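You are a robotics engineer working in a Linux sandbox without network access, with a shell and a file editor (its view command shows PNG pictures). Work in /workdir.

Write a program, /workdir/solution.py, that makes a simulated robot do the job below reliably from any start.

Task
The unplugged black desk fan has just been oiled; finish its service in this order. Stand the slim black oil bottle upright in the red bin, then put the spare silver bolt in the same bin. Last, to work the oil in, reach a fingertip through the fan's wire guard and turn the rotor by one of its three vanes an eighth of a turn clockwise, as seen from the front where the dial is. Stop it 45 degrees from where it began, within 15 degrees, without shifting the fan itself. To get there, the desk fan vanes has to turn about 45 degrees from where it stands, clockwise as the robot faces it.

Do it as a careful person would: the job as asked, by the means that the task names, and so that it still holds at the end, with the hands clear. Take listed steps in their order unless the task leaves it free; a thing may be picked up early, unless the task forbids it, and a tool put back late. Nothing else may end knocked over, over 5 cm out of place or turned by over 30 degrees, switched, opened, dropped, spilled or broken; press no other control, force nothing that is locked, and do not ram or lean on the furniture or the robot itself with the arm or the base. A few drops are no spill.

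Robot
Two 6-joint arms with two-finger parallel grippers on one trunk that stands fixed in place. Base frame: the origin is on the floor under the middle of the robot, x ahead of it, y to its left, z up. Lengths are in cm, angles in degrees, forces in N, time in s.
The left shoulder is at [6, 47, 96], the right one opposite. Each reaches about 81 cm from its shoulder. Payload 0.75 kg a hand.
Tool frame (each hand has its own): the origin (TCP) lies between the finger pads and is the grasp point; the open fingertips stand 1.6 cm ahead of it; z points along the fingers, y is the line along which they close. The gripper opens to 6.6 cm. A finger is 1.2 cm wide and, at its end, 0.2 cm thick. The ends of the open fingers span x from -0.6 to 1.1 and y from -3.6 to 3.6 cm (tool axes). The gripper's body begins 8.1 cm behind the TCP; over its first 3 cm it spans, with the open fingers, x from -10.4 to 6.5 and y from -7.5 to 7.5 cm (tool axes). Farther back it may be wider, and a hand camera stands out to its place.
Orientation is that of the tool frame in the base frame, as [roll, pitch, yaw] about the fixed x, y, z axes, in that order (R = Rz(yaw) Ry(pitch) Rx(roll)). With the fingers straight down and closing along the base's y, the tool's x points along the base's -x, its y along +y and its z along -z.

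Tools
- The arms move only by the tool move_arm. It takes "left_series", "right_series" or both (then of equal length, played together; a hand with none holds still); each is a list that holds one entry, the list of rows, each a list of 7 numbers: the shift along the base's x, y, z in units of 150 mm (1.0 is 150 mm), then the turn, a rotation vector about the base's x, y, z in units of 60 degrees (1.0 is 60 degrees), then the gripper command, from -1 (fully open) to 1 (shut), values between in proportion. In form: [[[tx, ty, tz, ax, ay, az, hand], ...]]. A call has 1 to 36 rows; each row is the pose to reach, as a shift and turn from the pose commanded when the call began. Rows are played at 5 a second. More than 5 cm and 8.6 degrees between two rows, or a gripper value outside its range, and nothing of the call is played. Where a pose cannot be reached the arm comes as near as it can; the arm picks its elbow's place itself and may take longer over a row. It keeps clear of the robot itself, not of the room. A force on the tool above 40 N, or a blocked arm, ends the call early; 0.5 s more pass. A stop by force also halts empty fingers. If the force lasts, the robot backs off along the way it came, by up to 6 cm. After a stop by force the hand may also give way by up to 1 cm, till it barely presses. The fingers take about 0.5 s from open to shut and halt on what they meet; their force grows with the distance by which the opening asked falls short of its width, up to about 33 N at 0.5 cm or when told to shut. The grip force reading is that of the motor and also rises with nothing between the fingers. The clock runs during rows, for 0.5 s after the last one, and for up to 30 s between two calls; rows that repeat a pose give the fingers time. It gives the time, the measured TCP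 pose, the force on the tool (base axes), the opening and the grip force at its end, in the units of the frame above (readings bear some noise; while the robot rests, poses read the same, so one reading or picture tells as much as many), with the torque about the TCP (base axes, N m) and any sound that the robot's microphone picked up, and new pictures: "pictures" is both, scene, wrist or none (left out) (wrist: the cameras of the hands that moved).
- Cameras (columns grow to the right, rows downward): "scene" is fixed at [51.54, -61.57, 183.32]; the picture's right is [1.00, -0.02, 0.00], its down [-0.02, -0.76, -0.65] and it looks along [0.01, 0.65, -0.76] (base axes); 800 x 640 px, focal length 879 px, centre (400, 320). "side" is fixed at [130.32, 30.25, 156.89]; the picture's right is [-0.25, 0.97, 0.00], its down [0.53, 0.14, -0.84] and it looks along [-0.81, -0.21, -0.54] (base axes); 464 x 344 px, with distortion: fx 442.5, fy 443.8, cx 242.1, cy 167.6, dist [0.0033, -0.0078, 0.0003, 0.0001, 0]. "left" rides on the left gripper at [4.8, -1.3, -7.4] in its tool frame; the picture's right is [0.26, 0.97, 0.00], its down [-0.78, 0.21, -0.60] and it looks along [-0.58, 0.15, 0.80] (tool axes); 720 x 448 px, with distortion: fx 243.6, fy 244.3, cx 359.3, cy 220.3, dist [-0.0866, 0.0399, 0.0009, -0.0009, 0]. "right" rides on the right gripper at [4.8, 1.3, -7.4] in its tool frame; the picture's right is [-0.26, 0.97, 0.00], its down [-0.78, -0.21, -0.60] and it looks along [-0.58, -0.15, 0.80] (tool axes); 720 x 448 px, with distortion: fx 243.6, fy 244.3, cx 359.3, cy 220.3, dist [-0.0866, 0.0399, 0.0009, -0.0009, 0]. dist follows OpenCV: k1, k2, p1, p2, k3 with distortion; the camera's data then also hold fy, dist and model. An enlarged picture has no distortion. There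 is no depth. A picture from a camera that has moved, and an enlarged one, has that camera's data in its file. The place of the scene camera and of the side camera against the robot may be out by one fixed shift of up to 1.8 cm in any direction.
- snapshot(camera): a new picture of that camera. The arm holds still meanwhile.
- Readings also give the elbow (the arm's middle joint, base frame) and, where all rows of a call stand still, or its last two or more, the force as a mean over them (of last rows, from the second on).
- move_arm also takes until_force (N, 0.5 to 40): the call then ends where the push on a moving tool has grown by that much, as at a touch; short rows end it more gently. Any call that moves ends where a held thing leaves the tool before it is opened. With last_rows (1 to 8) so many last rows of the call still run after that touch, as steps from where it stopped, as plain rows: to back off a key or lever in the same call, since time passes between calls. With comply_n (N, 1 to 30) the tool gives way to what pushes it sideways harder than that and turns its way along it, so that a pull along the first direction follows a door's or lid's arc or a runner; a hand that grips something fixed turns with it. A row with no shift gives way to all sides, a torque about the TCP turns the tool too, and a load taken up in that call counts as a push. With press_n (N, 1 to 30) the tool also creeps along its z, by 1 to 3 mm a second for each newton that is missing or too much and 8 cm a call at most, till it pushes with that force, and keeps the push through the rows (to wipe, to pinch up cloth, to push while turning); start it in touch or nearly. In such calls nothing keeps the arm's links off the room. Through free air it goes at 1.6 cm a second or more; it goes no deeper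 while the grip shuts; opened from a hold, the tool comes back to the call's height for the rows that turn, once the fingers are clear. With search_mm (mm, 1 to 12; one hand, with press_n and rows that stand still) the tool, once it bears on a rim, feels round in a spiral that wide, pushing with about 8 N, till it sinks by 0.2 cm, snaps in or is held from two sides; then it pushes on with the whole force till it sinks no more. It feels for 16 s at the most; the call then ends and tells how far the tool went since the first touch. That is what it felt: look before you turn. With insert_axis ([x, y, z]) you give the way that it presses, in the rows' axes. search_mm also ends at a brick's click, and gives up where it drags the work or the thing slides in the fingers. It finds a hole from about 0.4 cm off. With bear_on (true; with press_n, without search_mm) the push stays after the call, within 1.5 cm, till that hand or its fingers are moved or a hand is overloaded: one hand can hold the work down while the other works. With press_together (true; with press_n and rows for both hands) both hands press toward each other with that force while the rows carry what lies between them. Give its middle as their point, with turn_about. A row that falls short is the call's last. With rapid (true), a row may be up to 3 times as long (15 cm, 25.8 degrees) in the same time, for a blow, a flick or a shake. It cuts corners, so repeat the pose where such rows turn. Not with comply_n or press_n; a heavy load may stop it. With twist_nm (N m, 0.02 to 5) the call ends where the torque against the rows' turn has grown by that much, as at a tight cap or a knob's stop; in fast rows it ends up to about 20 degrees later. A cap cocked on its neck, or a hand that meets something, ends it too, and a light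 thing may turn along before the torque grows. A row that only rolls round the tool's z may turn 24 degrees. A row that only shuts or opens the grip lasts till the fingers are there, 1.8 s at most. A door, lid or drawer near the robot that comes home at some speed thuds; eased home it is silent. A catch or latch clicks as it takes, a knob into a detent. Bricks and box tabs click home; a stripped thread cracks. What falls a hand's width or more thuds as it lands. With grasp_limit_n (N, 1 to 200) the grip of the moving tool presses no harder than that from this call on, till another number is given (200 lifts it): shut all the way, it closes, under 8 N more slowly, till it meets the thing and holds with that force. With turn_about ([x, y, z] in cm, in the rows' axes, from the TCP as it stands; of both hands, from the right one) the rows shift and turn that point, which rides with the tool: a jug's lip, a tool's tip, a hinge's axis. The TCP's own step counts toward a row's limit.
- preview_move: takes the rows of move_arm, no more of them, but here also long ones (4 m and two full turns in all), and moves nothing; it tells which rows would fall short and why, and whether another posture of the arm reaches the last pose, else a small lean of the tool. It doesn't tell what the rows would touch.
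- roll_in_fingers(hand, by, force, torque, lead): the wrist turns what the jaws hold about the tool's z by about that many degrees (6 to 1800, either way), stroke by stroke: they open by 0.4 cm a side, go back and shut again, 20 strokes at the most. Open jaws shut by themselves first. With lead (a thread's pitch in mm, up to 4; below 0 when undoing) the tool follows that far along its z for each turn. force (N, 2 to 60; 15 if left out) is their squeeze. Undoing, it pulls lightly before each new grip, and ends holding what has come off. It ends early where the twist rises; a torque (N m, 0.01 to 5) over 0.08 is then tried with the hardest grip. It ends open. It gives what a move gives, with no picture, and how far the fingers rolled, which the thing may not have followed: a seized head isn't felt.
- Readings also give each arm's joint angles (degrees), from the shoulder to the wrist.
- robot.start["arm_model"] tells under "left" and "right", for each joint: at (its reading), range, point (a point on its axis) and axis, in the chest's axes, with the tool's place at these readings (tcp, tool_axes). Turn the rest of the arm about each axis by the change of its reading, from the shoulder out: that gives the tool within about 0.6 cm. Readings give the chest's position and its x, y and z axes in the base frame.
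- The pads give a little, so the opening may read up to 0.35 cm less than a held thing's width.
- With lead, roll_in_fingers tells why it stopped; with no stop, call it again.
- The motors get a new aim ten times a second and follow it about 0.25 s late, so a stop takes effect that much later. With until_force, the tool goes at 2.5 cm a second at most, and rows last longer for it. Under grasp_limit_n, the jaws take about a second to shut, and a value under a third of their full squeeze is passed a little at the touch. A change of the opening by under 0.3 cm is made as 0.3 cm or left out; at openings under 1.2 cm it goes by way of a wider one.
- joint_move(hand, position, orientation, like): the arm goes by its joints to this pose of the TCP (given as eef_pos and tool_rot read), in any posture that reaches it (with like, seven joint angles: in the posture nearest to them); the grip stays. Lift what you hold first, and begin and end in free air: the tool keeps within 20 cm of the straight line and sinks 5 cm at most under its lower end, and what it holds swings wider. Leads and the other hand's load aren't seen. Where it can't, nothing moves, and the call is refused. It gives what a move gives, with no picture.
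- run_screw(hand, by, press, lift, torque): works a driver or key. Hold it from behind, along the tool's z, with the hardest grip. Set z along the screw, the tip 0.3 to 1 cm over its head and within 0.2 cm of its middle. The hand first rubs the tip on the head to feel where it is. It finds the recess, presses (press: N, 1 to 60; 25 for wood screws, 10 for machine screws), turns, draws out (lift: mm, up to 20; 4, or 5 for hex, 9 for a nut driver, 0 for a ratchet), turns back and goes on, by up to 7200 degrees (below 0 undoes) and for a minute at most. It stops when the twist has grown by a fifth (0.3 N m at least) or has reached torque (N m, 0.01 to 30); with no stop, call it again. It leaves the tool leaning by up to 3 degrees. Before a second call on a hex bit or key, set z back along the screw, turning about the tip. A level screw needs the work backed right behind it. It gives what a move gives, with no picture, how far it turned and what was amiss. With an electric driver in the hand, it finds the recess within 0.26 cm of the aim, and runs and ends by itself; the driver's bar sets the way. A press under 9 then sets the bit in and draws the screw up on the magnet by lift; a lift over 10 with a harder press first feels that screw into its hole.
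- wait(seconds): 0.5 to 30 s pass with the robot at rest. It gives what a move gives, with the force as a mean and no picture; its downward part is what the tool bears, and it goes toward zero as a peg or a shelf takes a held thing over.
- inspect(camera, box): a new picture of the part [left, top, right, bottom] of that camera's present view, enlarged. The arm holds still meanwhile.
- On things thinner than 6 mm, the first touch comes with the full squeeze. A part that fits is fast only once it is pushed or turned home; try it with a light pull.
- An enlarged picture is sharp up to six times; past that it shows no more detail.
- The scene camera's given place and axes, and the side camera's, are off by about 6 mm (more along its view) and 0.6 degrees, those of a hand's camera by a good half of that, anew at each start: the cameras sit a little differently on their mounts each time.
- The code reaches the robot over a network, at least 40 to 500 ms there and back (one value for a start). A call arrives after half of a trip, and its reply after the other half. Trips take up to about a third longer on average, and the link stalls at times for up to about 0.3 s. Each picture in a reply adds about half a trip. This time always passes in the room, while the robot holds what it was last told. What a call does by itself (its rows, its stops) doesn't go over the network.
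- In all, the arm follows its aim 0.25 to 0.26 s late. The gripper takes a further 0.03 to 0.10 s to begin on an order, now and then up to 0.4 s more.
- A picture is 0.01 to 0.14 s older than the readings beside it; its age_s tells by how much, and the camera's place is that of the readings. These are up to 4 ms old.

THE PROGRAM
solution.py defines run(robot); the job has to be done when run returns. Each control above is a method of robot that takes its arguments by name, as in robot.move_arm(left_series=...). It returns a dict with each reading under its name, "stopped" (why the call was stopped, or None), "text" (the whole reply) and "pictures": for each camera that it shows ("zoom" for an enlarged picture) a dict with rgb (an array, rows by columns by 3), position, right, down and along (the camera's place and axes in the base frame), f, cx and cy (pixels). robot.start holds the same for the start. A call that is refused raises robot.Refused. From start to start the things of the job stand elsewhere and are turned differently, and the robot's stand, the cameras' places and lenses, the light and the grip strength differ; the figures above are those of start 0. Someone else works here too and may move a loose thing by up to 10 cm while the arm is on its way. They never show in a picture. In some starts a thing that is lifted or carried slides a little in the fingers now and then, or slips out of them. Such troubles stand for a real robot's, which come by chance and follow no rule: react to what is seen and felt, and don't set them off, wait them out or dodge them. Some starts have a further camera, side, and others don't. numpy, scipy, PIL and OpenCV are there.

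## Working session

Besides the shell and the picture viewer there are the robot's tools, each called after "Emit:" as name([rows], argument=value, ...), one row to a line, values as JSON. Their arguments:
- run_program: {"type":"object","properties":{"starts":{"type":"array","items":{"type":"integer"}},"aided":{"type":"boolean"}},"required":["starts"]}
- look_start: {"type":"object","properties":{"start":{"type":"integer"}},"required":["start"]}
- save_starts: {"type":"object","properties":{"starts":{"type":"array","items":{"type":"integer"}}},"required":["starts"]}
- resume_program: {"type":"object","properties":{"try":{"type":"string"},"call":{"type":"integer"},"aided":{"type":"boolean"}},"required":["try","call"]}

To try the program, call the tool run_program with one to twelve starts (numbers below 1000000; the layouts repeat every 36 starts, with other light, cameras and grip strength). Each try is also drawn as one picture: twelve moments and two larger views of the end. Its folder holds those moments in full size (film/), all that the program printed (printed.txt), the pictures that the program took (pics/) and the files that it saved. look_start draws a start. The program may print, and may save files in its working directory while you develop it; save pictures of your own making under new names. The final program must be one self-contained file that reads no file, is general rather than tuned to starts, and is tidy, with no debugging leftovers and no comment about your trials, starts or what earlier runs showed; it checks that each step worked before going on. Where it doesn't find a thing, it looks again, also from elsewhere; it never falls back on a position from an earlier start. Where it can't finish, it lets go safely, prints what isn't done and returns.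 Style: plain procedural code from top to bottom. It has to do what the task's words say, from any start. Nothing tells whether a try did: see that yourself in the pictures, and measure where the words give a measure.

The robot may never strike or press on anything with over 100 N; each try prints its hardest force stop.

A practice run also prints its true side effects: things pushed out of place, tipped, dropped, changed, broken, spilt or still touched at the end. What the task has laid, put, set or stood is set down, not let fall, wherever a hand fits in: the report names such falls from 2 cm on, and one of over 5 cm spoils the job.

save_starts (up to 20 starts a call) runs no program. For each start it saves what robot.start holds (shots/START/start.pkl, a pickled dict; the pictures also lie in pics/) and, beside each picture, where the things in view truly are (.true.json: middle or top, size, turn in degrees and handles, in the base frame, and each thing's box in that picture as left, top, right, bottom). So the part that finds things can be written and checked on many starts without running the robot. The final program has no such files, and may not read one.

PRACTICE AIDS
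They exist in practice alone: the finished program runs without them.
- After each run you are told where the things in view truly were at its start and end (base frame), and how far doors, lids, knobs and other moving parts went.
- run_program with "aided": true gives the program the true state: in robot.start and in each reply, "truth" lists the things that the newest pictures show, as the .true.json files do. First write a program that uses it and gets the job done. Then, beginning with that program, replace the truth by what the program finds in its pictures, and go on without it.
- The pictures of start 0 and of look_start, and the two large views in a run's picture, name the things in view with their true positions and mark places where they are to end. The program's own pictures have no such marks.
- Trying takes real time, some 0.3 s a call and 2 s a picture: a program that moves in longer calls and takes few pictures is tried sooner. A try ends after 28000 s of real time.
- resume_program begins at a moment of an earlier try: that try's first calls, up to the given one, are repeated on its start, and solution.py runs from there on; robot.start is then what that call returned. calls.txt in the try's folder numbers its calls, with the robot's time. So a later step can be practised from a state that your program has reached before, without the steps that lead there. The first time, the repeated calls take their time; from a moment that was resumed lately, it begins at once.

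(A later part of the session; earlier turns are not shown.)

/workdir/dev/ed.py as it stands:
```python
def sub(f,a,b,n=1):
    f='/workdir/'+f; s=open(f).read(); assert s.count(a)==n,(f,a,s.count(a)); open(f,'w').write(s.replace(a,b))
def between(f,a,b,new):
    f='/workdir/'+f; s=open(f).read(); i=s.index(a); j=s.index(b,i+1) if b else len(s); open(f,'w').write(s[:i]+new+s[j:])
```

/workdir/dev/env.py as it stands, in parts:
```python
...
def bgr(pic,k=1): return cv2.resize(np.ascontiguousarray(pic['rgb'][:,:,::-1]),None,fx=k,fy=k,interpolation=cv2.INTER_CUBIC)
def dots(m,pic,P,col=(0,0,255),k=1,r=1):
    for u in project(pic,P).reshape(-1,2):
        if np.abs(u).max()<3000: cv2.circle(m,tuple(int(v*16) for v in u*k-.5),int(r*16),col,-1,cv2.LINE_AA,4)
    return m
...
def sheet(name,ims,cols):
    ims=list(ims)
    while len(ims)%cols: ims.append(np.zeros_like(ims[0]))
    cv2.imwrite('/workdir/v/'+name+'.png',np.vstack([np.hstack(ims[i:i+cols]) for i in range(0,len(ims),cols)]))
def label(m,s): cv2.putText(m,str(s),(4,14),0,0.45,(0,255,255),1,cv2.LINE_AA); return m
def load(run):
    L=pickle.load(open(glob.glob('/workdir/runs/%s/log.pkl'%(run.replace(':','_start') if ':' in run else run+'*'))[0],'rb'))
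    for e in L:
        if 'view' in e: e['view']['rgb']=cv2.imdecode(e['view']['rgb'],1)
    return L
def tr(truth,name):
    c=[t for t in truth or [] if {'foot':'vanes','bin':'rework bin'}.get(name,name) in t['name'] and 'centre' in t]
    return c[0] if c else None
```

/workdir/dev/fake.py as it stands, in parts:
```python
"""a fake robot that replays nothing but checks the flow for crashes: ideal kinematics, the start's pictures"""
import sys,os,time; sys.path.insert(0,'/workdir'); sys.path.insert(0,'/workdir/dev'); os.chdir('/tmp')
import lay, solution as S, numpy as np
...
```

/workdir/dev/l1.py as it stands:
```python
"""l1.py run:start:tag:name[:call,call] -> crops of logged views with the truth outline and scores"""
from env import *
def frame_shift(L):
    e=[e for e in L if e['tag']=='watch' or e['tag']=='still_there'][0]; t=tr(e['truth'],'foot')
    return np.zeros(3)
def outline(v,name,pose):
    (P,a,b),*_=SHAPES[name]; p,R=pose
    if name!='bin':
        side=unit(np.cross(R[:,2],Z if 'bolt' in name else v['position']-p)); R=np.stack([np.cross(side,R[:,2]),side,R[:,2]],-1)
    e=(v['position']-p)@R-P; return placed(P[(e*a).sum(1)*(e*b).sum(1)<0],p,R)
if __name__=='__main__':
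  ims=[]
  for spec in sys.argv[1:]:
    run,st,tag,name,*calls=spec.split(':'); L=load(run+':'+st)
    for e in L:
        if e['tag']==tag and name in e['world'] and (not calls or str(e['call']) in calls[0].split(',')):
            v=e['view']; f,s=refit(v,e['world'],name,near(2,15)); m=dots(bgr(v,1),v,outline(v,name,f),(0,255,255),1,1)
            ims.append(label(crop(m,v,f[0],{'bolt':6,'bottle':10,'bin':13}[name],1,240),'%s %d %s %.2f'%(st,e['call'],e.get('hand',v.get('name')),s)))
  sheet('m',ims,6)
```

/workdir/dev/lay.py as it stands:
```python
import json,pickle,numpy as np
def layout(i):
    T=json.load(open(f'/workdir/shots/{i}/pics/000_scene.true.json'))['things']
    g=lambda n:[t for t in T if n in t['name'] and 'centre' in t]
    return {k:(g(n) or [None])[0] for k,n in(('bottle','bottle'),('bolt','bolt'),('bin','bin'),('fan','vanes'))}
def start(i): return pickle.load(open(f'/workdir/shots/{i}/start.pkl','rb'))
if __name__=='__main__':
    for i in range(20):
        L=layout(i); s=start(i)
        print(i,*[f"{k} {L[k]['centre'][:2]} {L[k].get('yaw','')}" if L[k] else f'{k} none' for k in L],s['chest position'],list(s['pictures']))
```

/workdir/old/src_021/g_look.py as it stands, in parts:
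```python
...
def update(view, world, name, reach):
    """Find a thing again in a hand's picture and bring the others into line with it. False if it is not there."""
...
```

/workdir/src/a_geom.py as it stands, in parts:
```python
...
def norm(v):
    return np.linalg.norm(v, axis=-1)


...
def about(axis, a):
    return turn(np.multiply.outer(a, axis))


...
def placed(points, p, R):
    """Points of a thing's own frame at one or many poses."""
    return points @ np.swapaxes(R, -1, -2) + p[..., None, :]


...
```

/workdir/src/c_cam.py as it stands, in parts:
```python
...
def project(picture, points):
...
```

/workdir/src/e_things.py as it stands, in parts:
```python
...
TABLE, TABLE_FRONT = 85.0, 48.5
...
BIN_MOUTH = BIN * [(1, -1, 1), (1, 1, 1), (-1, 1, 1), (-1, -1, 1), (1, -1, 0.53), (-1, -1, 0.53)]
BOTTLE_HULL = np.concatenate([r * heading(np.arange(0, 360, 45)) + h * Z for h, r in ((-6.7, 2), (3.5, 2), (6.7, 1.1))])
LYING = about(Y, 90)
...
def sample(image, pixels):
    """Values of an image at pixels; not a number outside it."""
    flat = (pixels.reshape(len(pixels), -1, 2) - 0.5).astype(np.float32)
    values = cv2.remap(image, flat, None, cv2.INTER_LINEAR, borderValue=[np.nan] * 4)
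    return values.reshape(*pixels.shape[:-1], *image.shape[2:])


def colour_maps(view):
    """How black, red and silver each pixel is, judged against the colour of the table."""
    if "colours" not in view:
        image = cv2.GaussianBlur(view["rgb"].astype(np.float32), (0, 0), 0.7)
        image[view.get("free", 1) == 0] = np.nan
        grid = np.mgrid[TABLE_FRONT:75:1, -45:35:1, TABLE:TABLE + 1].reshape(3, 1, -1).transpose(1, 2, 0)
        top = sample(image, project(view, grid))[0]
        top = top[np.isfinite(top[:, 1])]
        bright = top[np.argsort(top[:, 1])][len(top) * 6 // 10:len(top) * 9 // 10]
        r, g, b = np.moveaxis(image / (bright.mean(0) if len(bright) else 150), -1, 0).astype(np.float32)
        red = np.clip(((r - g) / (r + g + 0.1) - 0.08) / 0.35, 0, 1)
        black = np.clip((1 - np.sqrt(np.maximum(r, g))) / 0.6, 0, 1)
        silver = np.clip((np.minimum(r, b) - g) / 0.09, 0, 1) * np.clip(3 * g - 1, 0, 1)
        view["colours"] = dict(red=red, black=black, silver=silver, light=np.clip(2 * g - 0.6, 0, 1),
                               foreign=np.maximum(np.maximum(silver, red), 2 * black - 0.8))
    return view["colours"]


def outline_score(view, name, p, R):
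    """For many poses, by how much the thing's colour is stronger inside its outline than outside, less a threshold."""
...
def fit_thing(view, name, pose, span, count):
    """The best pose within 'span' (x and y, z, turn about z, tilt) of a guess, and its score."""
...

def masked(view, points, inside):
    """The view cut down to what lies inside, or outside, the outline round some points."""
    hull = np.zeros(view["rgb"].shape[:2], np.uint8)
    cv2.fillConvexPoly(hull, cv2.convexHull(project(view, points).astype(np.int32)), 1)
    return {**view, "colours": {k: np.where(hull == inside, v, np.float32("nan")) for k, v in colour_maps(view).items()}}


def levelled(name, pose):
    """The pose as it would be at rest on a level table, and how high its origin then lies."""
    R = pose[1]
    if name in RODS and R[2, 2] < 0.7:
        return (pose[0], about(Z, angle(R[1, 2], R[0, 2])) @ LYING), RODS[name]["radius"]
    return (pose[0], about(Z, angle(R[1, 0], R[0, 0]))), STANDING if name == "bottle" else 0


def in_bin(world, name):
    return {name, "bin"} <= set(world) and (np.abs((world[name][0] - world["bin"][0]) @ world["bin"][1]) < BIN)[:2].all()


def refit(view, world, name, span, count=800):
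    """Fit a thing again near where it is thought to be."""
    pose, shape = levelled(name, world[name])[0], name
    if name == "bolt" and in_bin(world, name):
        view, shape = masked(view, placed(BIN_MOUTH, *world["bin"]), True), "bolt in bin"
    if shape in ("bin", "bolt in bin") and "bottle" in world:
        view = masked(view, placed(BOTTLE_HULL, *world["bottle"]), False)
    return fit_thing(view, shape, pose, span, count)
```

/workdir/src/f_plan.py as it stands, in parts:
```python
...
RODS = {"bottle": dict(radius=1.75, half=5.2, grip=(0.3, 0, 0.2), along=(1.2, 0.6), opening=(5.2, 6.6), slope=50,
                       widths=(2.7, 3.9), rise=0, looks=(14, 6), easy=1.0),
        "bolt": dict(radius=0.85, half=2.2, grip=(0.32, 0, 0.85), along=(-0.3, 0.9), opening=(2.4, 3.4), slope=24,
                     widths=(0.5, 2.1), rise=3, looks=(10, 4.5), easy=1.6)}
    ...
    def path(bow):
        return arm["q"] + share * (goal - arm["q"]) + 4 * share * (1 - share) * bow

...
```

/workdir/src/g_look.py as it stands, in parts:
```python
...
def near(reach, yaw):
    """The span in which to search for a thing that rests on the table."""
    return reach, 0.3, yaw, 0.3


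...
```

View /workdir/v/m.png

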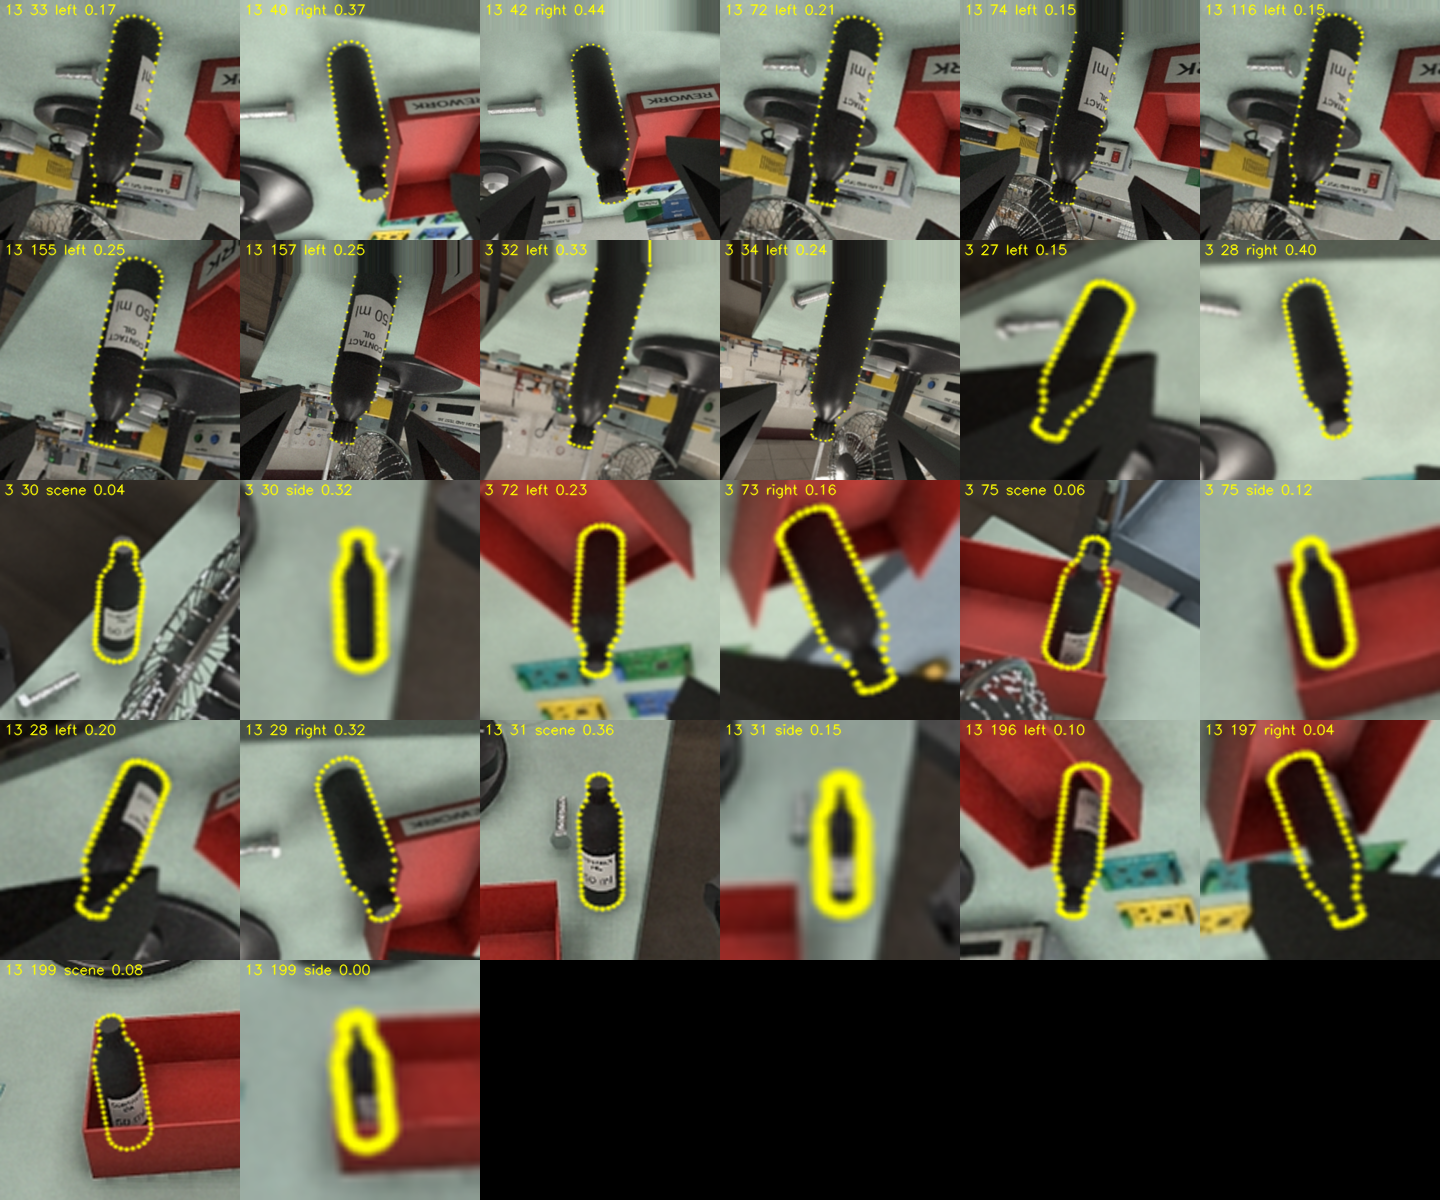

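```bash
cd /workdir && tail -n 32 runs/023_start13/trace.txt | cut -c1-150 | grep -v "find foot"; cat > dev/ev.py <<'EOF'
"""evaluation helpers on logged runs"""
from env import *
import re
def shift_of(run):
    s=[l for l in open(glob.glob('/workdir/runs/%s/trace.txt'%run.replace(':','_start'))[0]) if 'CAL' in l][-1]
    return np.array(re.findall(r'd\[(.*?)\]',s)[-1].split(),float)*[1,1,0]-[.2,0,0]
def true_world(e,sh):
    w={}
    for n in('bin','foot','bottle','bolt'):
        t=tr(e['truth'],n)
        if t is None: continue
        c=np.array(t['centre'])+sh
        if n=='bin': w[n]=np.r_[c[:2],85],about(Z,t['yaw'])
        if n=='foot': w[n]=np.r_[c[0]+3.6,c[1],85],np.eye(3)
        if n=='bottle': w[n]=c,np.eye(3)
        if n=='bolt': w[n]=np.r_[c[:2],85.85],about(Z,t['yaw'])@about(Y,-90)
    return w
def surveys(run):
    """groups of survey views with the true world"""
    L=load(run); sh=shift_of(run); out=[]; last=-9
    for e in L:
        if e['tag']!='survey': continue
        if e['call']-last>5: out.append([[],{}])
        last=e['call']; out[-1][0].append(e['view']); out[-1][1].update(true_world(e,sh))
    return out
RUNS=['023:%d'%i for i in(0,3,5,10,13,19)]
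EOF
cat > dev/l2.py <<'EOF'
from ev import *
G=np.mgrid[47:78:.5,-42:33:.5].reshape(2,-1).T; G=np.c_[G,np.full(len(G),91.5)]; I=np.tile(np.eye(3),(1000,1,1))
for run in RUNS:
    seen=[]
    for views,w in surveys(run):
        if 'bottle' not in w or any(norm(w['bottle'][0]-p)<3 for p in seen): continue
        seen.append(w['bottle'][0]); views=views[:4]
        T=[refit(v,w,'bottle',near(2 if 'free' in v else 3,1),300)[1] for v in views]
        S=np.array([np.concatenate([outline_score(v,'bottle',G[k:k+1000],I[:len(G[k:k+1000])]) for k in range(0,len(G),1000)]) for v in views]).reshape(len(views),62,-1)
        far=(norm(G-w['bottle'][0])>6).reshape(62,-1); D=np.array([cv2.dilate(s*far,np.ones((9,9))) for s in S]).clip(0)
        print(run,'in ' if in_bin(w,'bottle') else 'out',np.array(T),'sum %.2f'%np.clip(T,0,1).sum(),'false',(S*far).max((1,2)),'sum %.2f'%D.sum(0).max())
    L=load(run); sh=shift_of(run); T=[];F=[]
    for e in L:
        if e['tag']=='still_there':
            w=true_world(e,sh); p,R=e['arms'][e['hand']]['pose']; n=min((n for n in RODS if n in w),key=lambda n:norm(w[n][0]-p))
            if n=='bottle': T.append(refit(e['view'],w,n,near(1.5,1),300)[1])
            else: F.append(refit(e['view'],{'bottle':(np.r_[w[n][0][:2],91.5],np.eye(3))},'bottle',near(2.5,1),600)[1])
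    print('   still',np.array(T),'false',np.array(F).max())
EOF
python3 dev/l2.py
```

```text
[203 631s]  still bolt True [ 56.7 -14.5  85.8] d[ 0.5  0.  -0.1] moved [ 0. -0.  0.] 0.31
[213 640s]  touch 0.38 off [-0.1 -0.   0.4] tips z 85.01 [-11.5, -5.1, 0.9] w 3.44
[215 643s] PICK bolt (array([-0.6,  0. ,  1.5]), 'ax 166') w 0.84
[215 643s]  plan bolt right relay 1.12 [-0.3  5.  31.9 84.8 51.8 -4.4  0.  27.9 -4.8 80.4]
[231 664s]  touch -0.39 off [ 0.2  0.2 -0.4] tips z 85.10 [-5.7, -7.5, -2.7] w 0.84
[234 669s] PUT bolt [52.1 -4.1 85.6] w 2.44
[240 678s]  find bin [61.5  4.6 85. ] d[0.4 0.  0. ] yaw -78  0.52 0.33 0.67 0.46
[240 678s]  find bottle [66.9  7.  91.5] d[ 0.9 -0.2 -0.3] yaw -53  0.12 0.05 0.08 0.00
[240 678s]  find bolt [51.7 -4.1 85.8] d[0.2 0.3 0. ] yaw -40  0.27 0.41 0.53 -0.03
[240 678s]  plan bolt left direct 2.23 [ -1.2  33.1   9.9 176.    3.2  -4.2   0.   42.8  -8.  -32. ]
[240 678s]  plan bolt right direct 3.57 [ -1.2  21.8 -16.7 -36.6   1.   -5.2   0.6  47.   -5.9  17.4]
[240 678s]  plan bolt right relay 1.99 [  -0.6   22.1   -6.7  -10.7   51.6   -3.9    0.    25.3    2.2 -100.3]
[242 707s]  still bolt True [52.  -4.2 85.8] d[0.5 0.2 0. ] moved [ 0.3 -0.2  0. ] 0.30
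[244 710s]  still bolt False [52.  -4.2 85.8] d[0.5 0.2 0. ] moved [0. 0. 0.] -0.08
[247 715s] PICK bolt None w 3.4
[253 724s]  find bin [61.5  4.7 85. ] d[0.4 0.1 0. ] yaw -78  0.53 0.33 0.66 0.46
[253 724s]  find bottle [66.9  7.1 91.5] d[ 0.9 -0.1 -0.3] yaw -53  0.12 0.04 0.08 0.00
[253 724s]  find bolt [51.6 -4.  85.8] d[0.1 0.4 0. ] yaw -40  0.28 0.47 0.54 -0.03
[253 724s]  plan bolt left direct 2.35 [ -1.2  36.4   3.7 -47.7   2.6  -2.    0.   44.6   7.3 142.1]
[253 724s]  plan bolt right direct 3.58 [ -1.1  22.3 -16.  -27.7   0.8  -5.5   0.6  46.8  -3.2  10.8]
[253 724s]  plan bolt right relay 1.93 [-1.2 22.2 -6.7 47.7 51.8 -4.   0.  27.7  0.8 79.8]
[255 757s]  still bolt True [51.8 -4.1 85.8] d[0.3 0.3 0. ] moved [ 0.2 -0.1  0. ] 0.36
[257 760s]  still bolt True [51.8 -4.1 85.8] d[0.3 0.3 0. ] moved [-0. -0.  0.] 0.41
[266 768s]  touch 0.4 off [ 0.1 -0.2  0.4] tips z 85.23 [-8.7, 10.4, -1.7] w 3.36
[268 771s] PICK bolt (array([-0.2,  0. ,  1.8]), 'ax 143') w 0.84
[268 771s]  plan bolt left direct 1.51 [  0.3  49.2 -34.6 126.4   3.   -3.6   0.   40.7  -4.8 144.3]
[272 779s]  watch [58.4  0.9 96.4] d[0.2 0.  0. ] tilt 107 w 0.84
[272 779s]  find bin [61.8  4.6 85. ] d[ 0.7 -0.   0. ] yaw -79  0.34 0.57 0.39
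[297 803s]  touch 0.1 off [-0.1 -0.   0.1] tips z 88.21 [-14.4, 11.9, -4.7] w 0.84
[300 808s] PUT bolt [58.4  0.9 88.2] w 2.44
023:0 out [0.42 0.31 0.25 0.26] sum 1.24 false [0.02 0.09 0.05 0.08] sum 0.09
023:0 in  [0.07 0.13 0.07 0.12] sum 0.39 false [-0.    0.04  0.05  0.06] sum 0.08
   still [0.47 0.4 ] false -0.028406778665048912
023:3 out [0.15 0.4  0.04 0.32] sum 0.91 false [0.12 0.01 0.05 0.05] sum 0.12
023:3 in  [0.23 0.16 0.06 0.12] sum 0.58 false [ 0.06  0.08  0.04 -0.  ] sum 0.08
   still [0.33 0.24] false -0.0232952627509823
023:5 out [0.03 0.32 0.39 0.23] sum 0.97 false [0.14 0.1  0.09 0.05] sum 0.14
023:5 in  [0.23 0.01 0.22 0.04] sum 0.51 false [0.14 0.11 0.04 0.03] sum 0.14
   still [0.33 0.27] false -0.032518861063031236
023:10 out [0.21 0.36 0.42 0.25] sum 1.24 false [-0.    0.14  0.02  0.09] sum 0.14
023:10 out [0.39 0.21 0.43 0.19] sum 1.22 false [0.06 0.07 0.01 0.09] sum 0.09
023:10 in  [ 0.23 -0.14  0.18  0.05] sum 0.46 false [ 0.02 -0.    0.02  0.09] sum 0.09
   still [0.38 0.39 0.47 0.38] false -0.05262273100972784
023:13 out [0.21 0.32 0.36 0.15] sum 1.04 false [ 0.09  0.08 -0.   -0.  ] sum 0.09
023:13 in  [0.11 0.04 0.08 0.  ] sum 0.24 false [ 0.02  0.01 -0.   -0.  ] sum 0.02
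   still [0.17 0.37 0.44 0.21 0.15 0.3  0.37 0.15 0.3  0.36 0.25 0.25] false -0.03241694889915743
023:19 out [-0.04  0.36  0.45  0.23] sum 1.04 false [-0.    0.    0.06  0.1 ] sum 0.10
023:19 out [0.15 0.39 0.31 0.27] sum 1.11 false [ 0.1   0.12  0.06 -0.  ] sum 0.12
023:19 in  [0.14 0.11 0.18 0.04] sum 0.47 false [ 0.08  0.12  0.06 -0.  ] sum 0.12
   still [0.31 0.32 0.32 0.29] false -0.033987067134295286
```

```bash
cd /workdir && cat > dev/l3.py <<'EOF'
from env import *
from l1 import outline
ims=[]
for spec in sys.argv[1:]:
    run,st,name,calls=spec.split(':'); L=load(run+':'+st)
    for e in L:
        if str(e['call']) in calls.split(','):
            v=e['view']; m=bgr(v,1); dots(m,v,outline(v,name,e['world'][name]),(0,255,255),1,1); C=colour_maps(v)
            c=np.nan_to_num(np.dstack([C['silver'],C['black'],C['red']]),nan=.3)
            ims+=[label(cv2.resize(m,(600,373)),'%s %d'%(st,e['call'])),cv2.resize((255*c).astype(np.uint8),(600,373))]
sheet('m',ims,2)
EOF
python3 dev/l3.py 023:13:bolt:242,244
```

```text
(no output)
```

View /workdir/v/m.png

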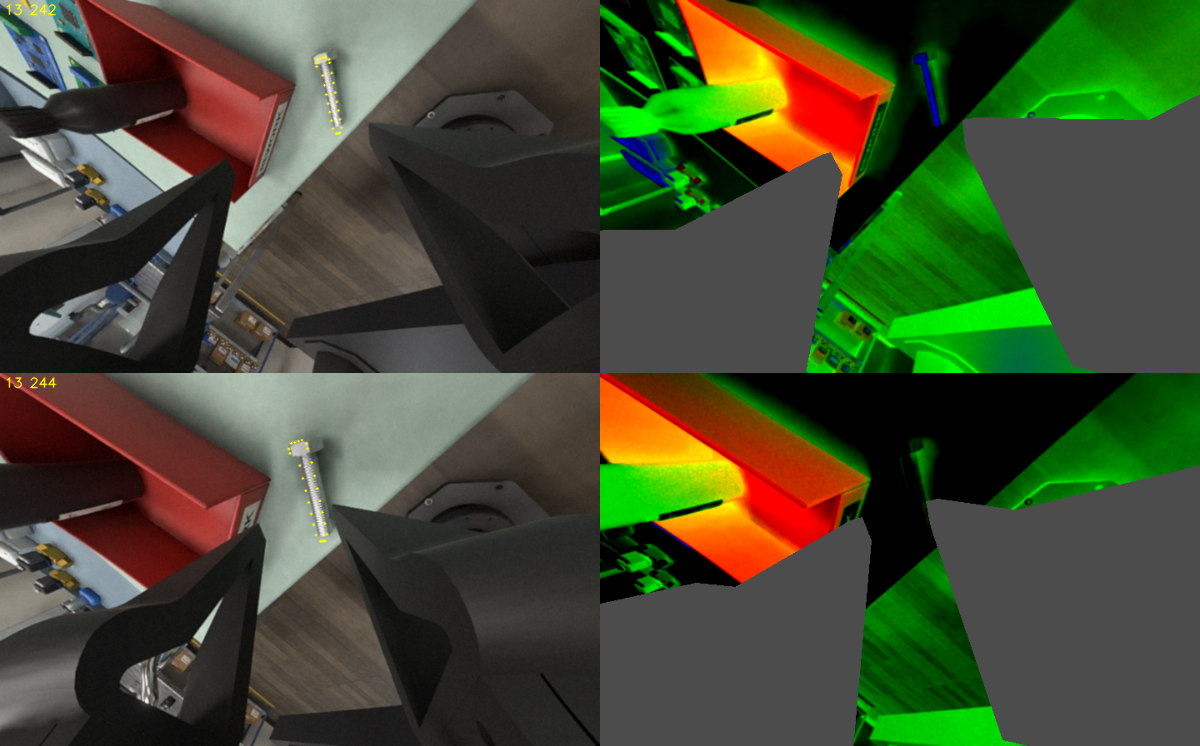

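```bash
cd /workdir && cat > /tmp/e7.py <<'EOF'
import sys; sys.path.insert(0,'/workdir/dev')
from ed import *
f='src/e_things.py'
between(f,'        grid = np.mgrid[TABLE_FRONT','        silver = np.clip','''        grid = np.mgrid[TABLE_FRONT:75:0.5, -45:35:0.5, TABLE:TABLE + 1].reshape(3, 1, -1).transpose(1, 2, 0)
        top = sample(image, project(view, grid))[0]
        top = top[top[:, 0] < 1.3 * top[:, 1]]
        bright = top[np.argsort(top[:, 1])][len(top) * 6 // 10:len(top) * 9 // 10]
        r, g, b = np.moveaxis(image / (np.median(bright, 0) if len(bright) else 150), -1, 0).astype(np.float32)
        red = np.clip(((r - g) / (r + g + 0.1) - 0.08) / 0.35, 0, 1)
        black = np.clip((1 - np.sqrt(np.maximum(r, g))) / 0.6, 0, 1) * (1 - 0.7 * red * red)
''')
between(f,'def masked','def levelled','''def covered(view, points):
    """The pixels inside the outline round some points."""
    hull = np.zeros(view["rgb"].shape[:2], np.uint8)
    return cv2.fillConvexPoly(hull, cv2.convexHull(project(view, points).astype(np.int32)), 1) > 0


def masked(view, hidden):
    return {**view, "colours": {k: np.where(hidden, np.float32("nan"), v) for k, v in colour_maps(view).items()}}


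''')
between(f,'def refit',None,'''def refit(view, world, name, span, count=800):
    """Fit a thing again near where it is thought to be, leaving out what the bin's walls and the bottle hide."""
    pose, shape = levelled(name, world[name])[0], name
    if name in RODS and in_bin(world, name):
        mouth, whole = (covered(view, placed(corners, *world["bin"])) for corners in (BIN_MOUTH, BIN_HULL))
        view, shape = masked(view, ~mouth & (whole | (name == "bolt"))), "bolt in bin" if name == "bolt" else name
    if shape in ("bin", "bolt in bin") and "bottle" in world:
        view = masked(view, covered(view, placed(BOTTLE_HULL, *world["bottle"])))
    return fit_thing(view, shape, pose, span, count)


''')
sub(f,'BOTTLE_HULL = np','BIN_HULL = np.r_[BIN_MOUTH, BIN_MOUTH * (1, 1, 0)]\nBOTTLE_HULL = np')
EOF
python3 /tmp/e7.py; python3 dev/l2.py
```

```text
023:0 out [0.42 0.31 0.27 0.26] sum 1.26 false [0.01 0.1  0.05 0.08] sum 0.10
023:0 in  [0.04 0.1  0.15 0.22] sum 0.52 false [0.03 0.09 0.05 0.06] sum 0.12
   still [0.46 0.4 ] false -0.028098688511604894
023:3 out [0.15 0.4  0.04 0.32] sum 0.91 false [0.12 0.01 0.04 0.05] sum 0.12
023:3 in  [0.19 0.09 0.08 0.12] sum 0.48 false [ 0.06  0.09  0.04 -0.  ] sum 0.09
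   still [0.33 0.24] false -0.023288748495671946
023:5 out [0.03 0.32 0.39 0.26] sum 1.00 false [0.14 0.1  0.09 0.05] sum 0.14
023:5 in  [0.2  0.08 0.24 0.18] sum 0.70 false [0.14 0.13 0.06 0.02] sum 0.14
   still [0.33 0.27] false -0.03484022221112523
023:10 out [0.21 0.36 0.42 0.25] sum 1.23 false [-0.    0.14  0.02  0.09] sum 0.14
023:10 out [0.39 0.24 0.43 0.19] sum 1.25 false [0.06 0.09 0.01 0.09] sum 0.09
023:10 in  [ 0.16 -0.15  0.18  0.1 ] sum 0.44 false [ 0.02 -0.    0.02  0.09] sum 0.09
   still [0.38 0.39 0.46 0.37] false -0.0569454863228138
023:13 out [0.2  0.35 0.36 0.15] sum 1.05 false [ 0.09  0.07 -0.   -0.  ] sum 0.09
023:13 in  [0.16 0.03 0.21 0.09] sum 0.48 false [ 0.05  0.02  0.04 -0.  ] sum 0.06
   still [0.17 0.38 0.46 0.21 0.14 0.38 0.4  0.15 0.37 0.39 0.25 0.25] false -0.026450017325140865
023:19 out [-0.04  0.35  0.45  0.23] sum 1.03 false [-0.    0.    0.06  0.1 ] sum 0.10
023:19 out [0.15 0.38 0.35 0.27] sum 1.15 false [ 0.09  0.12  0.06 -0.  ] sum 0.12
023:19 in  [0.14 0.11 0.23 0.16] sum 0.63 false [ 0.09  0.11  0.06 -0.  ] sum 0.12
   still [0.31 0.33 0.32 0.29] false -0.0340765785152011
```

```bash
cd /workdir && for s in 0 10; do echo "== $s"; grep "FACE\|guard\|STOP\|SOUND" runs/023_start$s/trace.txt | sed 's/true//; s/guard //' | cut -c1-130; done
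```

```text
== 0
[133 411s] STOP stopped in row 3 (left hand): the held thing left the tool; the commanded pose is now the measured one time_s: 411
[258 705s] FACE [ 69.7 -15.1 111.5] [-0.8 -1.9 -0.4] vane 1.0  -0.0
[261 716s]  d-7.0 sc 0.46 tip x -8.86 r 15.18 a 12.5 jump 0.32  [72.0, -15.0, 111.5] [1.0, 0.0, 0.0] -0.0
[263 719s]  d-3.0 sc 0.38 tip x -5.10 r 13.12 a 12.8 jump 0.26  [72.0, -15.0, 111.5] [1.0, 0.0, 0.0] -0.0
[265 722s]  d-1.3 sc 0.38 tip x -3.89 r 12.29 a 13.0 jump 0.14  [72.0, -15.0, 111.5] [1.0, 0.0, 0.0] -0.0
[267 725s]  d0.0 sc 0.34 tip x -2.76 r 11.80 a 12.9 jump 0.19  [72.0, -15.0, 111.5] [1.0, 0.0, 0.0] -0.0
[269 727s]  d1.0 sc 0.39 tip x -1.68 r 11.07 a 13.1 jump 0.21  [72.0, -15.0, 111.5] [1.0, 0.0, 0.0] -0.0
[271 730s]  d1.8 sc 0.41 tip x -1.14 r 10.87 a 9.2 jump 0.17  [72.0, -15.0, 111.5] [1.0, 0.0, 0.0] -0.0
[273 732s]  d2.5 sc 0.42 tip x -0.38 r 10.34 a 8.7 jump 0.06  [72.0, -15.0, 111.5] [1.0, 0.0, 0.0] -0.0
[275 735s]  d2.5 sc 0.42 tip x -0.49 r 10.50 a 1.3 jump 0.10  [72.0, -15.0, 111.5] [1.0, 0.0, 0.0] -0.0
[277 738s]  d2.5 sc 0.37 tip x -0.42 r 10.44 a -3.8 jump 0.13  [72.0, -15.0, 111.5] [1.0, 0.0, 0.0] 0.2
[279 741s]  d2.5 sc 0.40 tip x -0.58 r 10.50 a -9.2 jump 0.12  [72.0, -15.0, 111.5] [1.0, 0.0, 0.0] 4.5
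[281 744s]  d2.5 sc 0.39 tip x -0.66 r 10.59 a -14.4 jump 0.12  [72.0, -15.0, 111.5] [1.0, 0.0, 0.0] 9.4
[283 748s]  d2.5 sc 0.39 tip x -0.54 r 10.39 a -20.9 jump 0.22  [72.0, -15.0, 111.5] [1.0, 0.0, 0.0] 16.1
[285 751s]  d2.5 sc 0.42 tip x -0.63 r 10.61 a -27.6 jump 0.10  [72.0, -15.0, 111.5] [1.0, 0.01, 0.0] 20.1
[287 754s]  d2.5 sc 0.42 tip x -0.65 r 10.78 a -32.2 jump 0.16  [72.0, -15.0, 111.5] [1.0, 0.01, 0.0] 24.3
[289 757s]  d2.5 sc 0.45 tip x -0.63 r 10.67 a -38.7 jump 0.15  [72.1, -15.1, 111.5] [1.0, 0.01, 0.0] 31.0
[291 760s]  d2.5 sc 0.41 tip x -0.62 r 10.65 a -43.5 jump 0.14  [72.1, -15.1, 111.5] [1.0, 0.01, 0.0] 36.4
[293 763s]  d2.5 sc 0.43 tip x -0.63 r 10.69 a -49.7 jump 0.11  [72.1, -15.1, 111.5] [1.0, 0.01, 0.0] 42.6
[295 766s]  d1.8 sc 0.47 tip x -1.16 r 10.97 a -45.3 jump 0.14  [72.1, -15.1, 111.5] [1.0, 0.01, 0.0] 42.7
[297 769s]  d1.0 sc 0.46 tip x -1.81 r 11.50 a -40.8 jump 0.06  [72.1, -15.1, 111.5] [1.0, 0.01, 0.0] 42.7
[302 782s] FACE [ 69.8 -15.2 111.6] [-2.3 -0.6  0.9] vane -35.0  42.7
[305 794s]  d-7.0 sc 0.41 tip x -8.24 r 15.22 a -19.8 jump 0.52  [72.1, -15.1, 111.5] [1.0, 0.01, 0.0] 42.7
[307 797s]  d-3.0 sc 0.43 tip x -5.20 r 13.31 a -21.0 jump 0.05  [72.1, -15.1, 111.5] [1.0, 0.01, 0.0] 42.7
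[309 800s]  d-1.3 sc 0.43 tip x -3.75 r 12.15 a -22.7 jump 0.16  [72.1, -15.1, 111.5] [1.0, 0.01, 0.0] 42.7
[311 803s]  d0.0 sc 0.38 tip x -2.80 r 11.80 a -24.7 jump 0.16  [72.1, -15.1, 111.5] [1.0, 0.01, 0.0] 42.7
[313 805s]  d1.0 sc 0.38 tip x -1.77 r 11.16 a -23.3 jump 0.15  [72.1, -15.1, 111.5] [1.0, 0.01, 0.0] 42.7
[315 808s]  d1.8 sc 0.42 tip x -1.12 r 10.88 a -25.6 jump 0.11  [72.1, -15.1, 111.5] [1.0, 0.01, 0.0] 42.7
[317 810s]  d2.5 sc 0.48 tip x -0.57 r 10.65 a -28.5 jump 0.18  [72.1, -15.1, 111.5] [1.0, 0.01, 0.0] 42.7
[319 813s]  d2.5 sc 0.46 tip x -0.43 r 10.45 a -32.4 jump 0.09  [72.1, -15.1, 111.5] [1.0, 0.01, 0.0] 42.7
[321 816s]  d2.5 sc 0.46 tip x -0.61 r 10.63 a -38.1 jump 0.06  [72.1, -15.1, 111.5] [1.0, 0.01, 0.0] 42.7
[323 819s]  d2.5 sc 0.48 tip x -0.52 r 10.24 a -41.5 jump 0.08  [72.1, -15.1, 111.5] [1.0, 0.01, 0.0] 42.7
[325 821s]  d2.5 sc 0.47 tip x -0.58 r 10.64 a -47.0 jump 0.16  [72.1, -15.1, 111.5] [1.0, 0.01, 0.0] 42.7
[327 824s]  d1.8 sc 0.45 tip x -1.18 r 11.09 a -46.0 jump 0.09  [72.1, -15.1, 111.5] [1.0, 0.01, 0.0] 42.7
[329 827s]  d1.0 sc 0.44 tip x -1.89 r 11.49 a -41.5 jump 0.03  [72.1, -15.1, 111.5] [1.0, 0.01, 0.0] 42.7
[334 841s] FACE [ 69.8 -15.2 111.5] [ 0.3 -0.8  0.5] vane -36.0  42.7
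[337 853s]  d-7.0 sc 0.45 tip x -8.35 r 15.14 a -21.2 jump 0.27  [72.1, -15.1, 111.5] [1.0, 0.01, 0.0] 42.7
[339 856s]  d-3.0 sc 0.43 tip x -5.40 r 13.38 a -23.3 jump 0.02  [72.1, -15.1, 111.5] [1.0, 0.01, 0.0] 42.7
[341 859s]  d-1.3 sc 0.40 tip x -3.58 r 12.13 a -22.6 jump 0.27  [72.1, -15.1, 111.5] [1.0, 0.01, 0.0] 42.7
[343 861s]  d0.0 sc 0.39 tip x -2.74 r 11.68 a -23.8 jump 0.05  [72.1, -15.1, 111.5] [1.0, 0.01, 0.0] 42.7
[345 864s]  d1.0 sc 0.39 tip x -1.89 r 11.16 a -24.9 jump 0.07  [72.1, -15.1, 111.5] [1.0, 0.01, 0.0] 42.7
[347 866s]  d1.8 sc 0.46 tip x -1.18 r 10.76 a -26.5 jump 0.02  [72.1, -15.1, 111.5] [1.0, 0.01, 0.0] 42.7
[349 869s]  d2.5 sc 0.44 tip x -0.40 r 10.62 a -30.4 jump 0.15  [72.1, -15.1, 111.5] [1.0, 0.01, 0.0] 42.7
[351 872s]  d2.5 sc 0.44 tip x -0.68 r 10.87 a -37.8 jump 0.15  [72.1, -15.1, 111.5] [1.0, 0.01, 0.0] 42.7
[353 875s]  d2.5 sc 0.46 tip x -0.55 r 10.36 a -40.7 jump 0.12  [72.1, -15.1, 111.5] [1.0, 0.01, 0.0] 42.7
[355 878s]  d2.5 sc 0.44 tip x -0.56 r 10.42 a -47.4 jump 0.09  [72.1, -15.1, 111.5] [1.0, 0.01, 0.0] 42.7
[357 881s]  d1.8 sc 0.46 tip x -1.25 r 11.16 a -45.7 jump 0.07  [72.1, -15.1, 111.5] [1.0, 0.01, 0.0] 42.7
[359 884s]  d1.0 sc 0.41 tip x -1.76 r 11.38 a -40.8 jump 0.14  [72.1, -15.1, 111.5] [1.0, 0.01, 0.0] 42.7
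[364 897s] FACE [ 69.8 -15.2 111.6] [-2.1 -0.8  0.7] vane -39.0  42.7
== 10
[193 490s] FACE [ 69.6 -20.6 111.5] [ 0.6 -0.9 -0.5] vane 0.0  -0.0
[196 500s]  d-7.0 sc 0.42 tip x -8.79 r 15.18 a 10.9 jump 0.18  [72.0, -20.0, 111.5] [1.0, 0.0, 0.0] -0.0
[198 503s]  d-3.0 sc 0.30 tip x -4.99 r 13.21 a 10.9 jump 0.19  [72.0, -20.0, 111.5] [1.0, 0.0, 0.0] -0.0
[200 505s]  d-1.3 sc 0.34 tip x -3.89 r 12.21 a 12.5 jump 0.15  [72.0, -20.0, 111.5] [1.0, 0.0, 0.0] -0.0
[202 507s]  d0.0 sc 0.31 tip x -2.90 r 11.65 a 11.4 jump 0.14  [72.0, -20.0, 111.5] [1.0, 0.0, 0.0] -0.0
[204 509s]  d1.0 sc 0.35 tip x -1.70 r 11.33 a 11.1 jump 0.16  [72.0, -20.0, 111.5] [1.0, 0.0, 0.0] -0.0
[206 511s]  d1.8 sc 0.32 tip x -1.15 r 10.64 a 11.4 jump 0.39  [72.0, -20.0, 111.5] [1.0, 0.0, 0.0] -0.0
[208 513s]  d2.5 sc 0.32 tip x -0.54 r 10.36 a 6.9 jump 0.09  [72.0, -20.0, 111.5] [1.0, 0.0, 0.0] -0.0
[210 516s]  d2.5 sc 0.37 tip x -0.58 r 10.43 a 1.7 jump 0.16  [72.0, -20.0, 111.5] [1.0, 0.0, 0.0] -0.0
[212 518s]  d2.5 sc 0.36 tip x -0.35 r 10.44 a -4.0 jump 0.22  [72.0, -20.0, 111.5] [1.0, 0.0, 0.0] 0.0
[214 521s]  d2.5 sc 0.35 tip x -0.81 r 10.57 a -10.6 jump 0.33  [72.0, -20.0, 111.5] [1.0, 0.0, 0.0] 0.8
[216 524s]  d2.5 sc 0.36 tip x -0.70 r 10.20 a -14.7 jump 0.33  [72.1, -20.0, 111.5] [1.0, 0.01, 0.0] 5.3
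[218 526s]  d2.5 sc 0.39 tip x -0.75 r 10.29 a -20.8 jump 0.08  [72.1, -20.0, 111.5] [1.0, 0.01, 0.0] 11.0
[220 528s]  d2.5 sc 0.41 tip x -0.76 r 10.41 a -26.2 jump 0.07  [72.1, -20.0, 111.5] [1.0, 0.01, 0.0] 16.4
[222 531s]  d2.5 sc 0.42 tip x -0.74 r 10.51 a -27.3 jump 0.16  [72.3, -20.1, 111.5] [1.0, 0.01, -0.01] 17.7
[224 534s]  d2.5 sc 0.39 tip x -0.70 r 10.52 a -35.1 jump 0.18  [72.2, -20.1, 111.5] [1.0, 0.02, 0.0] 25.4
[226 536s]  d2.5 sc 0.36 tip x -0.70 r 10.63 a -45.8 jump 0.18  [72.2, -20.1, 111.5] [1.0, 0.02, 0.0] 35.6
[228 538s]  d2.5 sc 0.35 tip x -0.75 r 10.56 a -50.6 jump 0.06  [72.2, -20.1, 111.5] [1.0, 0.02, 0.0] 39.8
[230 541s]  d1.8 sc 0.39 tip x -1.23 r 10.57 a -45.8 jump 0.39  [72.2, -20.1, 111.5] [1.0, 0.02, 0.0] 40.2
[232 543s]  d1.0 sc 0.35 tip x -2.07 r 11.41 a -42.8 jump 0.31  [72.2, -20.1, 111.5] [1.0, 0.02, 0.0] 40.2
[237 555s] FACE [ 69.8 -20.9 111.5] [-1.6 -0.5  0.7] vane -43.0  40.2
```

```bash
cd /workdir && for s in 5 19; do echo "== $s"; grep "FACE\|guard\|STOP\|SOUND" runs/023_start$s/trace.txt | sed 's/true//; s/guard //' | cut -c1-130 | awk '/FACE/ || NR<24'; done
```

```text
== 5
[171 444s] FACE [ 70.1 -24.6 111.5] [-1.2 -0.9  0.3] vane 0.0  -0.0
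[174 455s]  d-7.0 sc 0.41 tip x -8.66 r 15.12 a 10.7 jump 0.16  [72.0, -25.0, 111.5] [1.0, 0.0, 0.0] -0.0
[176 458s]  d-3.0 sc 0.35 tip x -4.92 r 12.93 a 11.8 jump 0.38  [72.0, -25.0, 111.5] [1.0, 0.0, 0.0] -0.0
[178 461s]  d-1.3 sc 0.33 tip x -4.03 r 12.33 a 10.7 jump 0.25  [72.0, -25.0, 111.5] [1.0, 0.0, 0.0] -0.0
[180 463s]  d0.0 sc 0.35 tip x -2.80 r 11.73 a 12.1 jump 0.10  [72.0, -25.0, 111.5] [1.0, 0.0, 0.0] -0.0
[182 465s]  d1.0 sc 0.33 tip x -1.80 r 11.14 a 11.4 jump 0.08  [72.0, -25.0, 111.5] [1.0, 0.0, 0.0] -0.0
[184 467s]  d1.8 sc 0.33 tip x -1.04 r 10.57 a 8.8 jump 0.28  [72.0, -25.0, 111.5] [1.0, 0.0, 0.0] -0.0
[186 470s]  d2.5 sc 0.36 tip x -0.52 r 10.44 a 6.1 jump 0.15  [72.0, -25.0, 111.5] [1.0, 0.0, 0.0] -0.0
[188 472s]  d2.5 sc 0.40 tip x -0.55 r 10.49 a 2.0 jump 0.06  [72.0, -25.0, 111.5] [1.0, 0.0, 0.0] -0.0
[190 475s]  d2.5 sc 0.39 tip x -0.45 r 10.23 a -1.6 jump 0.38  [72.0, -25.0, 111.5] [1.0, 0.0, 0.0] -0.0
[192 478s]  d2.5 sc 0.37 tip x -0.57 r 10.46 a -10.1 jump 0.12  [72.0, -25.0, 111.5] [1.0, 0.0, 0.0] 3.6
[194 481s]  d2.5 sc 0.37 tip x -0.77 r 10.39 a -14.1 jump 0.15  [72.0, -25.0, 111.5] [1.0, 0.0, 0.0] 6.2
[196 484s]  d2.5 sc 0.42 tip x -0.75 r 10.43 a -21.3 jump 0.01  [72.0, -25.0, 111.5] [1.0, 0.0, 0.0] 12.8
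[198 486s]  d2.5 sc 0.38 tip x -0.70 r 10.49 a -28.2 jump 0.13  [72.0, -25.0, 111.5] [1.0, 0.0, 0.0] 18.7
[200 489s]  d2.5 sc 0.42 tip x -0.68 r 10.61 a -33.8 jump 0.08  [72.0, -25.0, 111.5] [1.0, 0.0, 0.0] 24.2
[202 492s]  d2.5 sc 0.43 tip x -0.69 r 10.59 a -38.1 jump 0.03  [72.0, -25.0, 111.5] [1.0, 0.0, 0.0] 28.9
[204 494s]  d2.5 sc 0.41 tip x -0.73 r 10.74 a -44.6 jump 0.17  [72.0, -25.0, 111.5] [1.0, 0.0, 0.0] 34.9
[206 497s]  d2.5 sc 0.42 tip x -0.68 r 10.55 a -50.2 jump 0.09  [72.0, -25.0, 111.5] [1.0, 0.0, 0.0] 41.3
[208 500s]  d1.8 sc 0.43 tip x -1.27 r 11.10 a -46.8 jump 0.13  [72.0, -25.0, 111.5] [1.0, 0.0, 0.0] 41.3
[210 502s]  d1.0 sc 0.42 tip x -1.91 r 11.50 a -41.4 jump 0.09  [72.0, -25.0, 111.5] [1.0, 0.0, 0.0] 41.3
[215 515s] FACE [ 70.  -24.6 111.5] [-1.5 -0.6  0.4] vane -36.0  41.3
[218 526s]  d-7.0 sc 0.40 tip x -8.34 r 15.45 a -21.4 jump 0.20  [72.0, -25.0, 111.5] [1.0, 0.0, 0.0] 41.3
[220 529s]  d-3.0 sc 0.42 tip x -5.20 r 13.42 a -22.3 jump 0.05  [72.0, -25.0, 111.5] [1.0, 0.0, 0.0] 41.3
[247 569s] FACE [ 70.  -24.6 111.5] [-1.4 -0.9  0.3] vane -36.0  41.8
[279 622s] FACE [ 70.  -24.7 111.5] [-1.7 -0.6  0.4] vane -36.0  41.8
[311 676s] FACE [ 70.  -24.7 111.5] [-1.6 -0.6  0.3] vane -36.0  42.2
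== 19
[198 528s] FACE [ 69.6 -19.5 111.5] [-1.1 -1.   0.3] vane -4.0  -0.0
[201 539s]  d-7.0 sc 0.42 tip x -8.65 r 15.46 a 7.4 jump 0.12  [72.0, -20.0, 111.5] [1.0, 0.0, 0.0] -0.0
[203 542s]  d-3.0 sc 0.38 tip x -5.17 r 13.21 a 8.1 jump 0.13  [72.0, -20.0, 111.5] [1.0, 0.0, 0.0] -0.0
[205 545s]  d-1.3 sc 0.41 tip x -3.89 r 12.36 a 7.7 jump 0.16  [72.0, -20.0, 111.5] [1.0, 0.0, 0.0] -0.0
[207 548s]  d0.0 sc 0.36 tip x -2.59 r 11.71 a 8.0 jump 0.02  [72.0, -20.0, 111.5] [1.0, 0.0, 0.0] -0.0
[209 550s]  d1.0 sc 0.35 tip x -1.84 r 11.19 a 8.3 jump 0.14  [72.0, -20.0, 111.5] [1.0, 0.0, 0.0] -0.0
[211 553s]  d1.8 sc 0.35 tip x -1.08 r 10.68 a 6.6 jump 0.24  [72.0, -20.0, 111.5] [1.0, 0.0, 0.0] -0.0
[213 555s]  d2.5 sc 0.39 tip x -0.66 r 10.46 a -0.5 jump 0.48  [72.0, -20.0, 111.5] [1.0, 0.0, 0.0] -0.0
[215 558s]  d2.5 sc 0.38 tip x -0.51 r 10.42 a -3.8 jump 0.09  [72.0, -20.0, 111.5] [1.0, 0.0, 0.0] -0.0
[217 561s]  d2.5 sc 0.38 tip x -0.73 r 10.46 a -9.7 jump 0.11  [72.0, -20.0, 111.5] [1.0, 0.0, 0.0] 1.2
[219 564s]  d2.5 sc 0.37 tip x -0.67 r 10.43 a -13.1 jump 0.14  [72.0, -20.0, 111.5] [1.0, 0.0, 0.0] 5.2
[221 567s]  d2.5 sc 0.39 tip x -0.75 r 10.51 a -21.6 jump 0.06  [72.0, -20.0, 111.5] [1.0, 0.0, 0.0] 11.9
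[223 570s]  d2.5 sc 0.39 tip x -0.73 r 10.49 a -25.9 jump 0.16  [72.1, -20.0, 111.5] [1.0, 0.01, 0.0] 16.2
[225 573s]  d2.5 sc 0.42 tip x -0.72 r 10.54 a -28.1 jump 0.05  [72.1, -20.0, 111.5] [1.0, 0.01, 0.0] 18.7
[227 576s]  d2.5 sc 0.37 tip x -0.52 r 10.46 a -37.7 jump 0.11  [72.1, -20.1, 111.5] [1.0, 0.01, 0.0] 43.9
[229 579s]  d2.5 sc 0.40 tip x -0.92 r 10.74 a -44.8 jump 0.21  [72.1, -20.1, 111.5] [1.0, 0.01, 0.0] 43.9
[231 582s]  d2.5 sc 0.42 tip x -0.68 r 10.30 a -48.5 jump 0.25  [72.1, -20.1, 111.5] [1.0, 0.01, 0.0] 43.9
[233 585s]  d2.5 sc 0.41 tip x -0.84 r 10.51 a -55.9 jump 0.02  [72.1, -20.1, 111.5] [1.0, 0.01, 0.0] 43.9
[235 588s]  d1.8 sc 0.39 tip x -1.40 r 11.20 a -51.9 jump 0.12  [72.1, -20.1, 111.5] [1.0, 0.01, 0.0] 43.9
[237 591s]  d1.0 sc 0.40 tip x -2.00 r 11.46 a -46.5 jump 0.07  [72.1, -20.1, 111.5] [1.0, 0.01, 0.0] 43.9
[242 604s] FACE [ 69.6 -19.6 111.5] [-1.6 -0.3  0.9] vane -40.0  43.9
[245 616s]  d-7.0 sc 0.48 tip x -8.52 r 15.29 a -24.7 jump 0.09  [72.1, -20.1, 111.5] [1.0, 0.01, 0.0] 43.9
[247 619s]  d-3.0 sc 0.37 tip x -5.05 r 13.17 a -26.8 jump 0.26  [72.1, -20.1, 111.5] [1.0, 0.01, 0.0] 43.9
[274 662s] FACE [ 69.6 -19.6 111.5] [-1.1 -0.6  0.6] vane -39.0  44.5
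[306 722s] FACE [ 69.7 -19.5 111.5] [-1.4 -0.5  0.8] vane -39.0  45.0
[338 780s] FACE [ 69.6 -19.6 111.5] [-1.5 -0.5  0.8] vane -42.0  46.9
```

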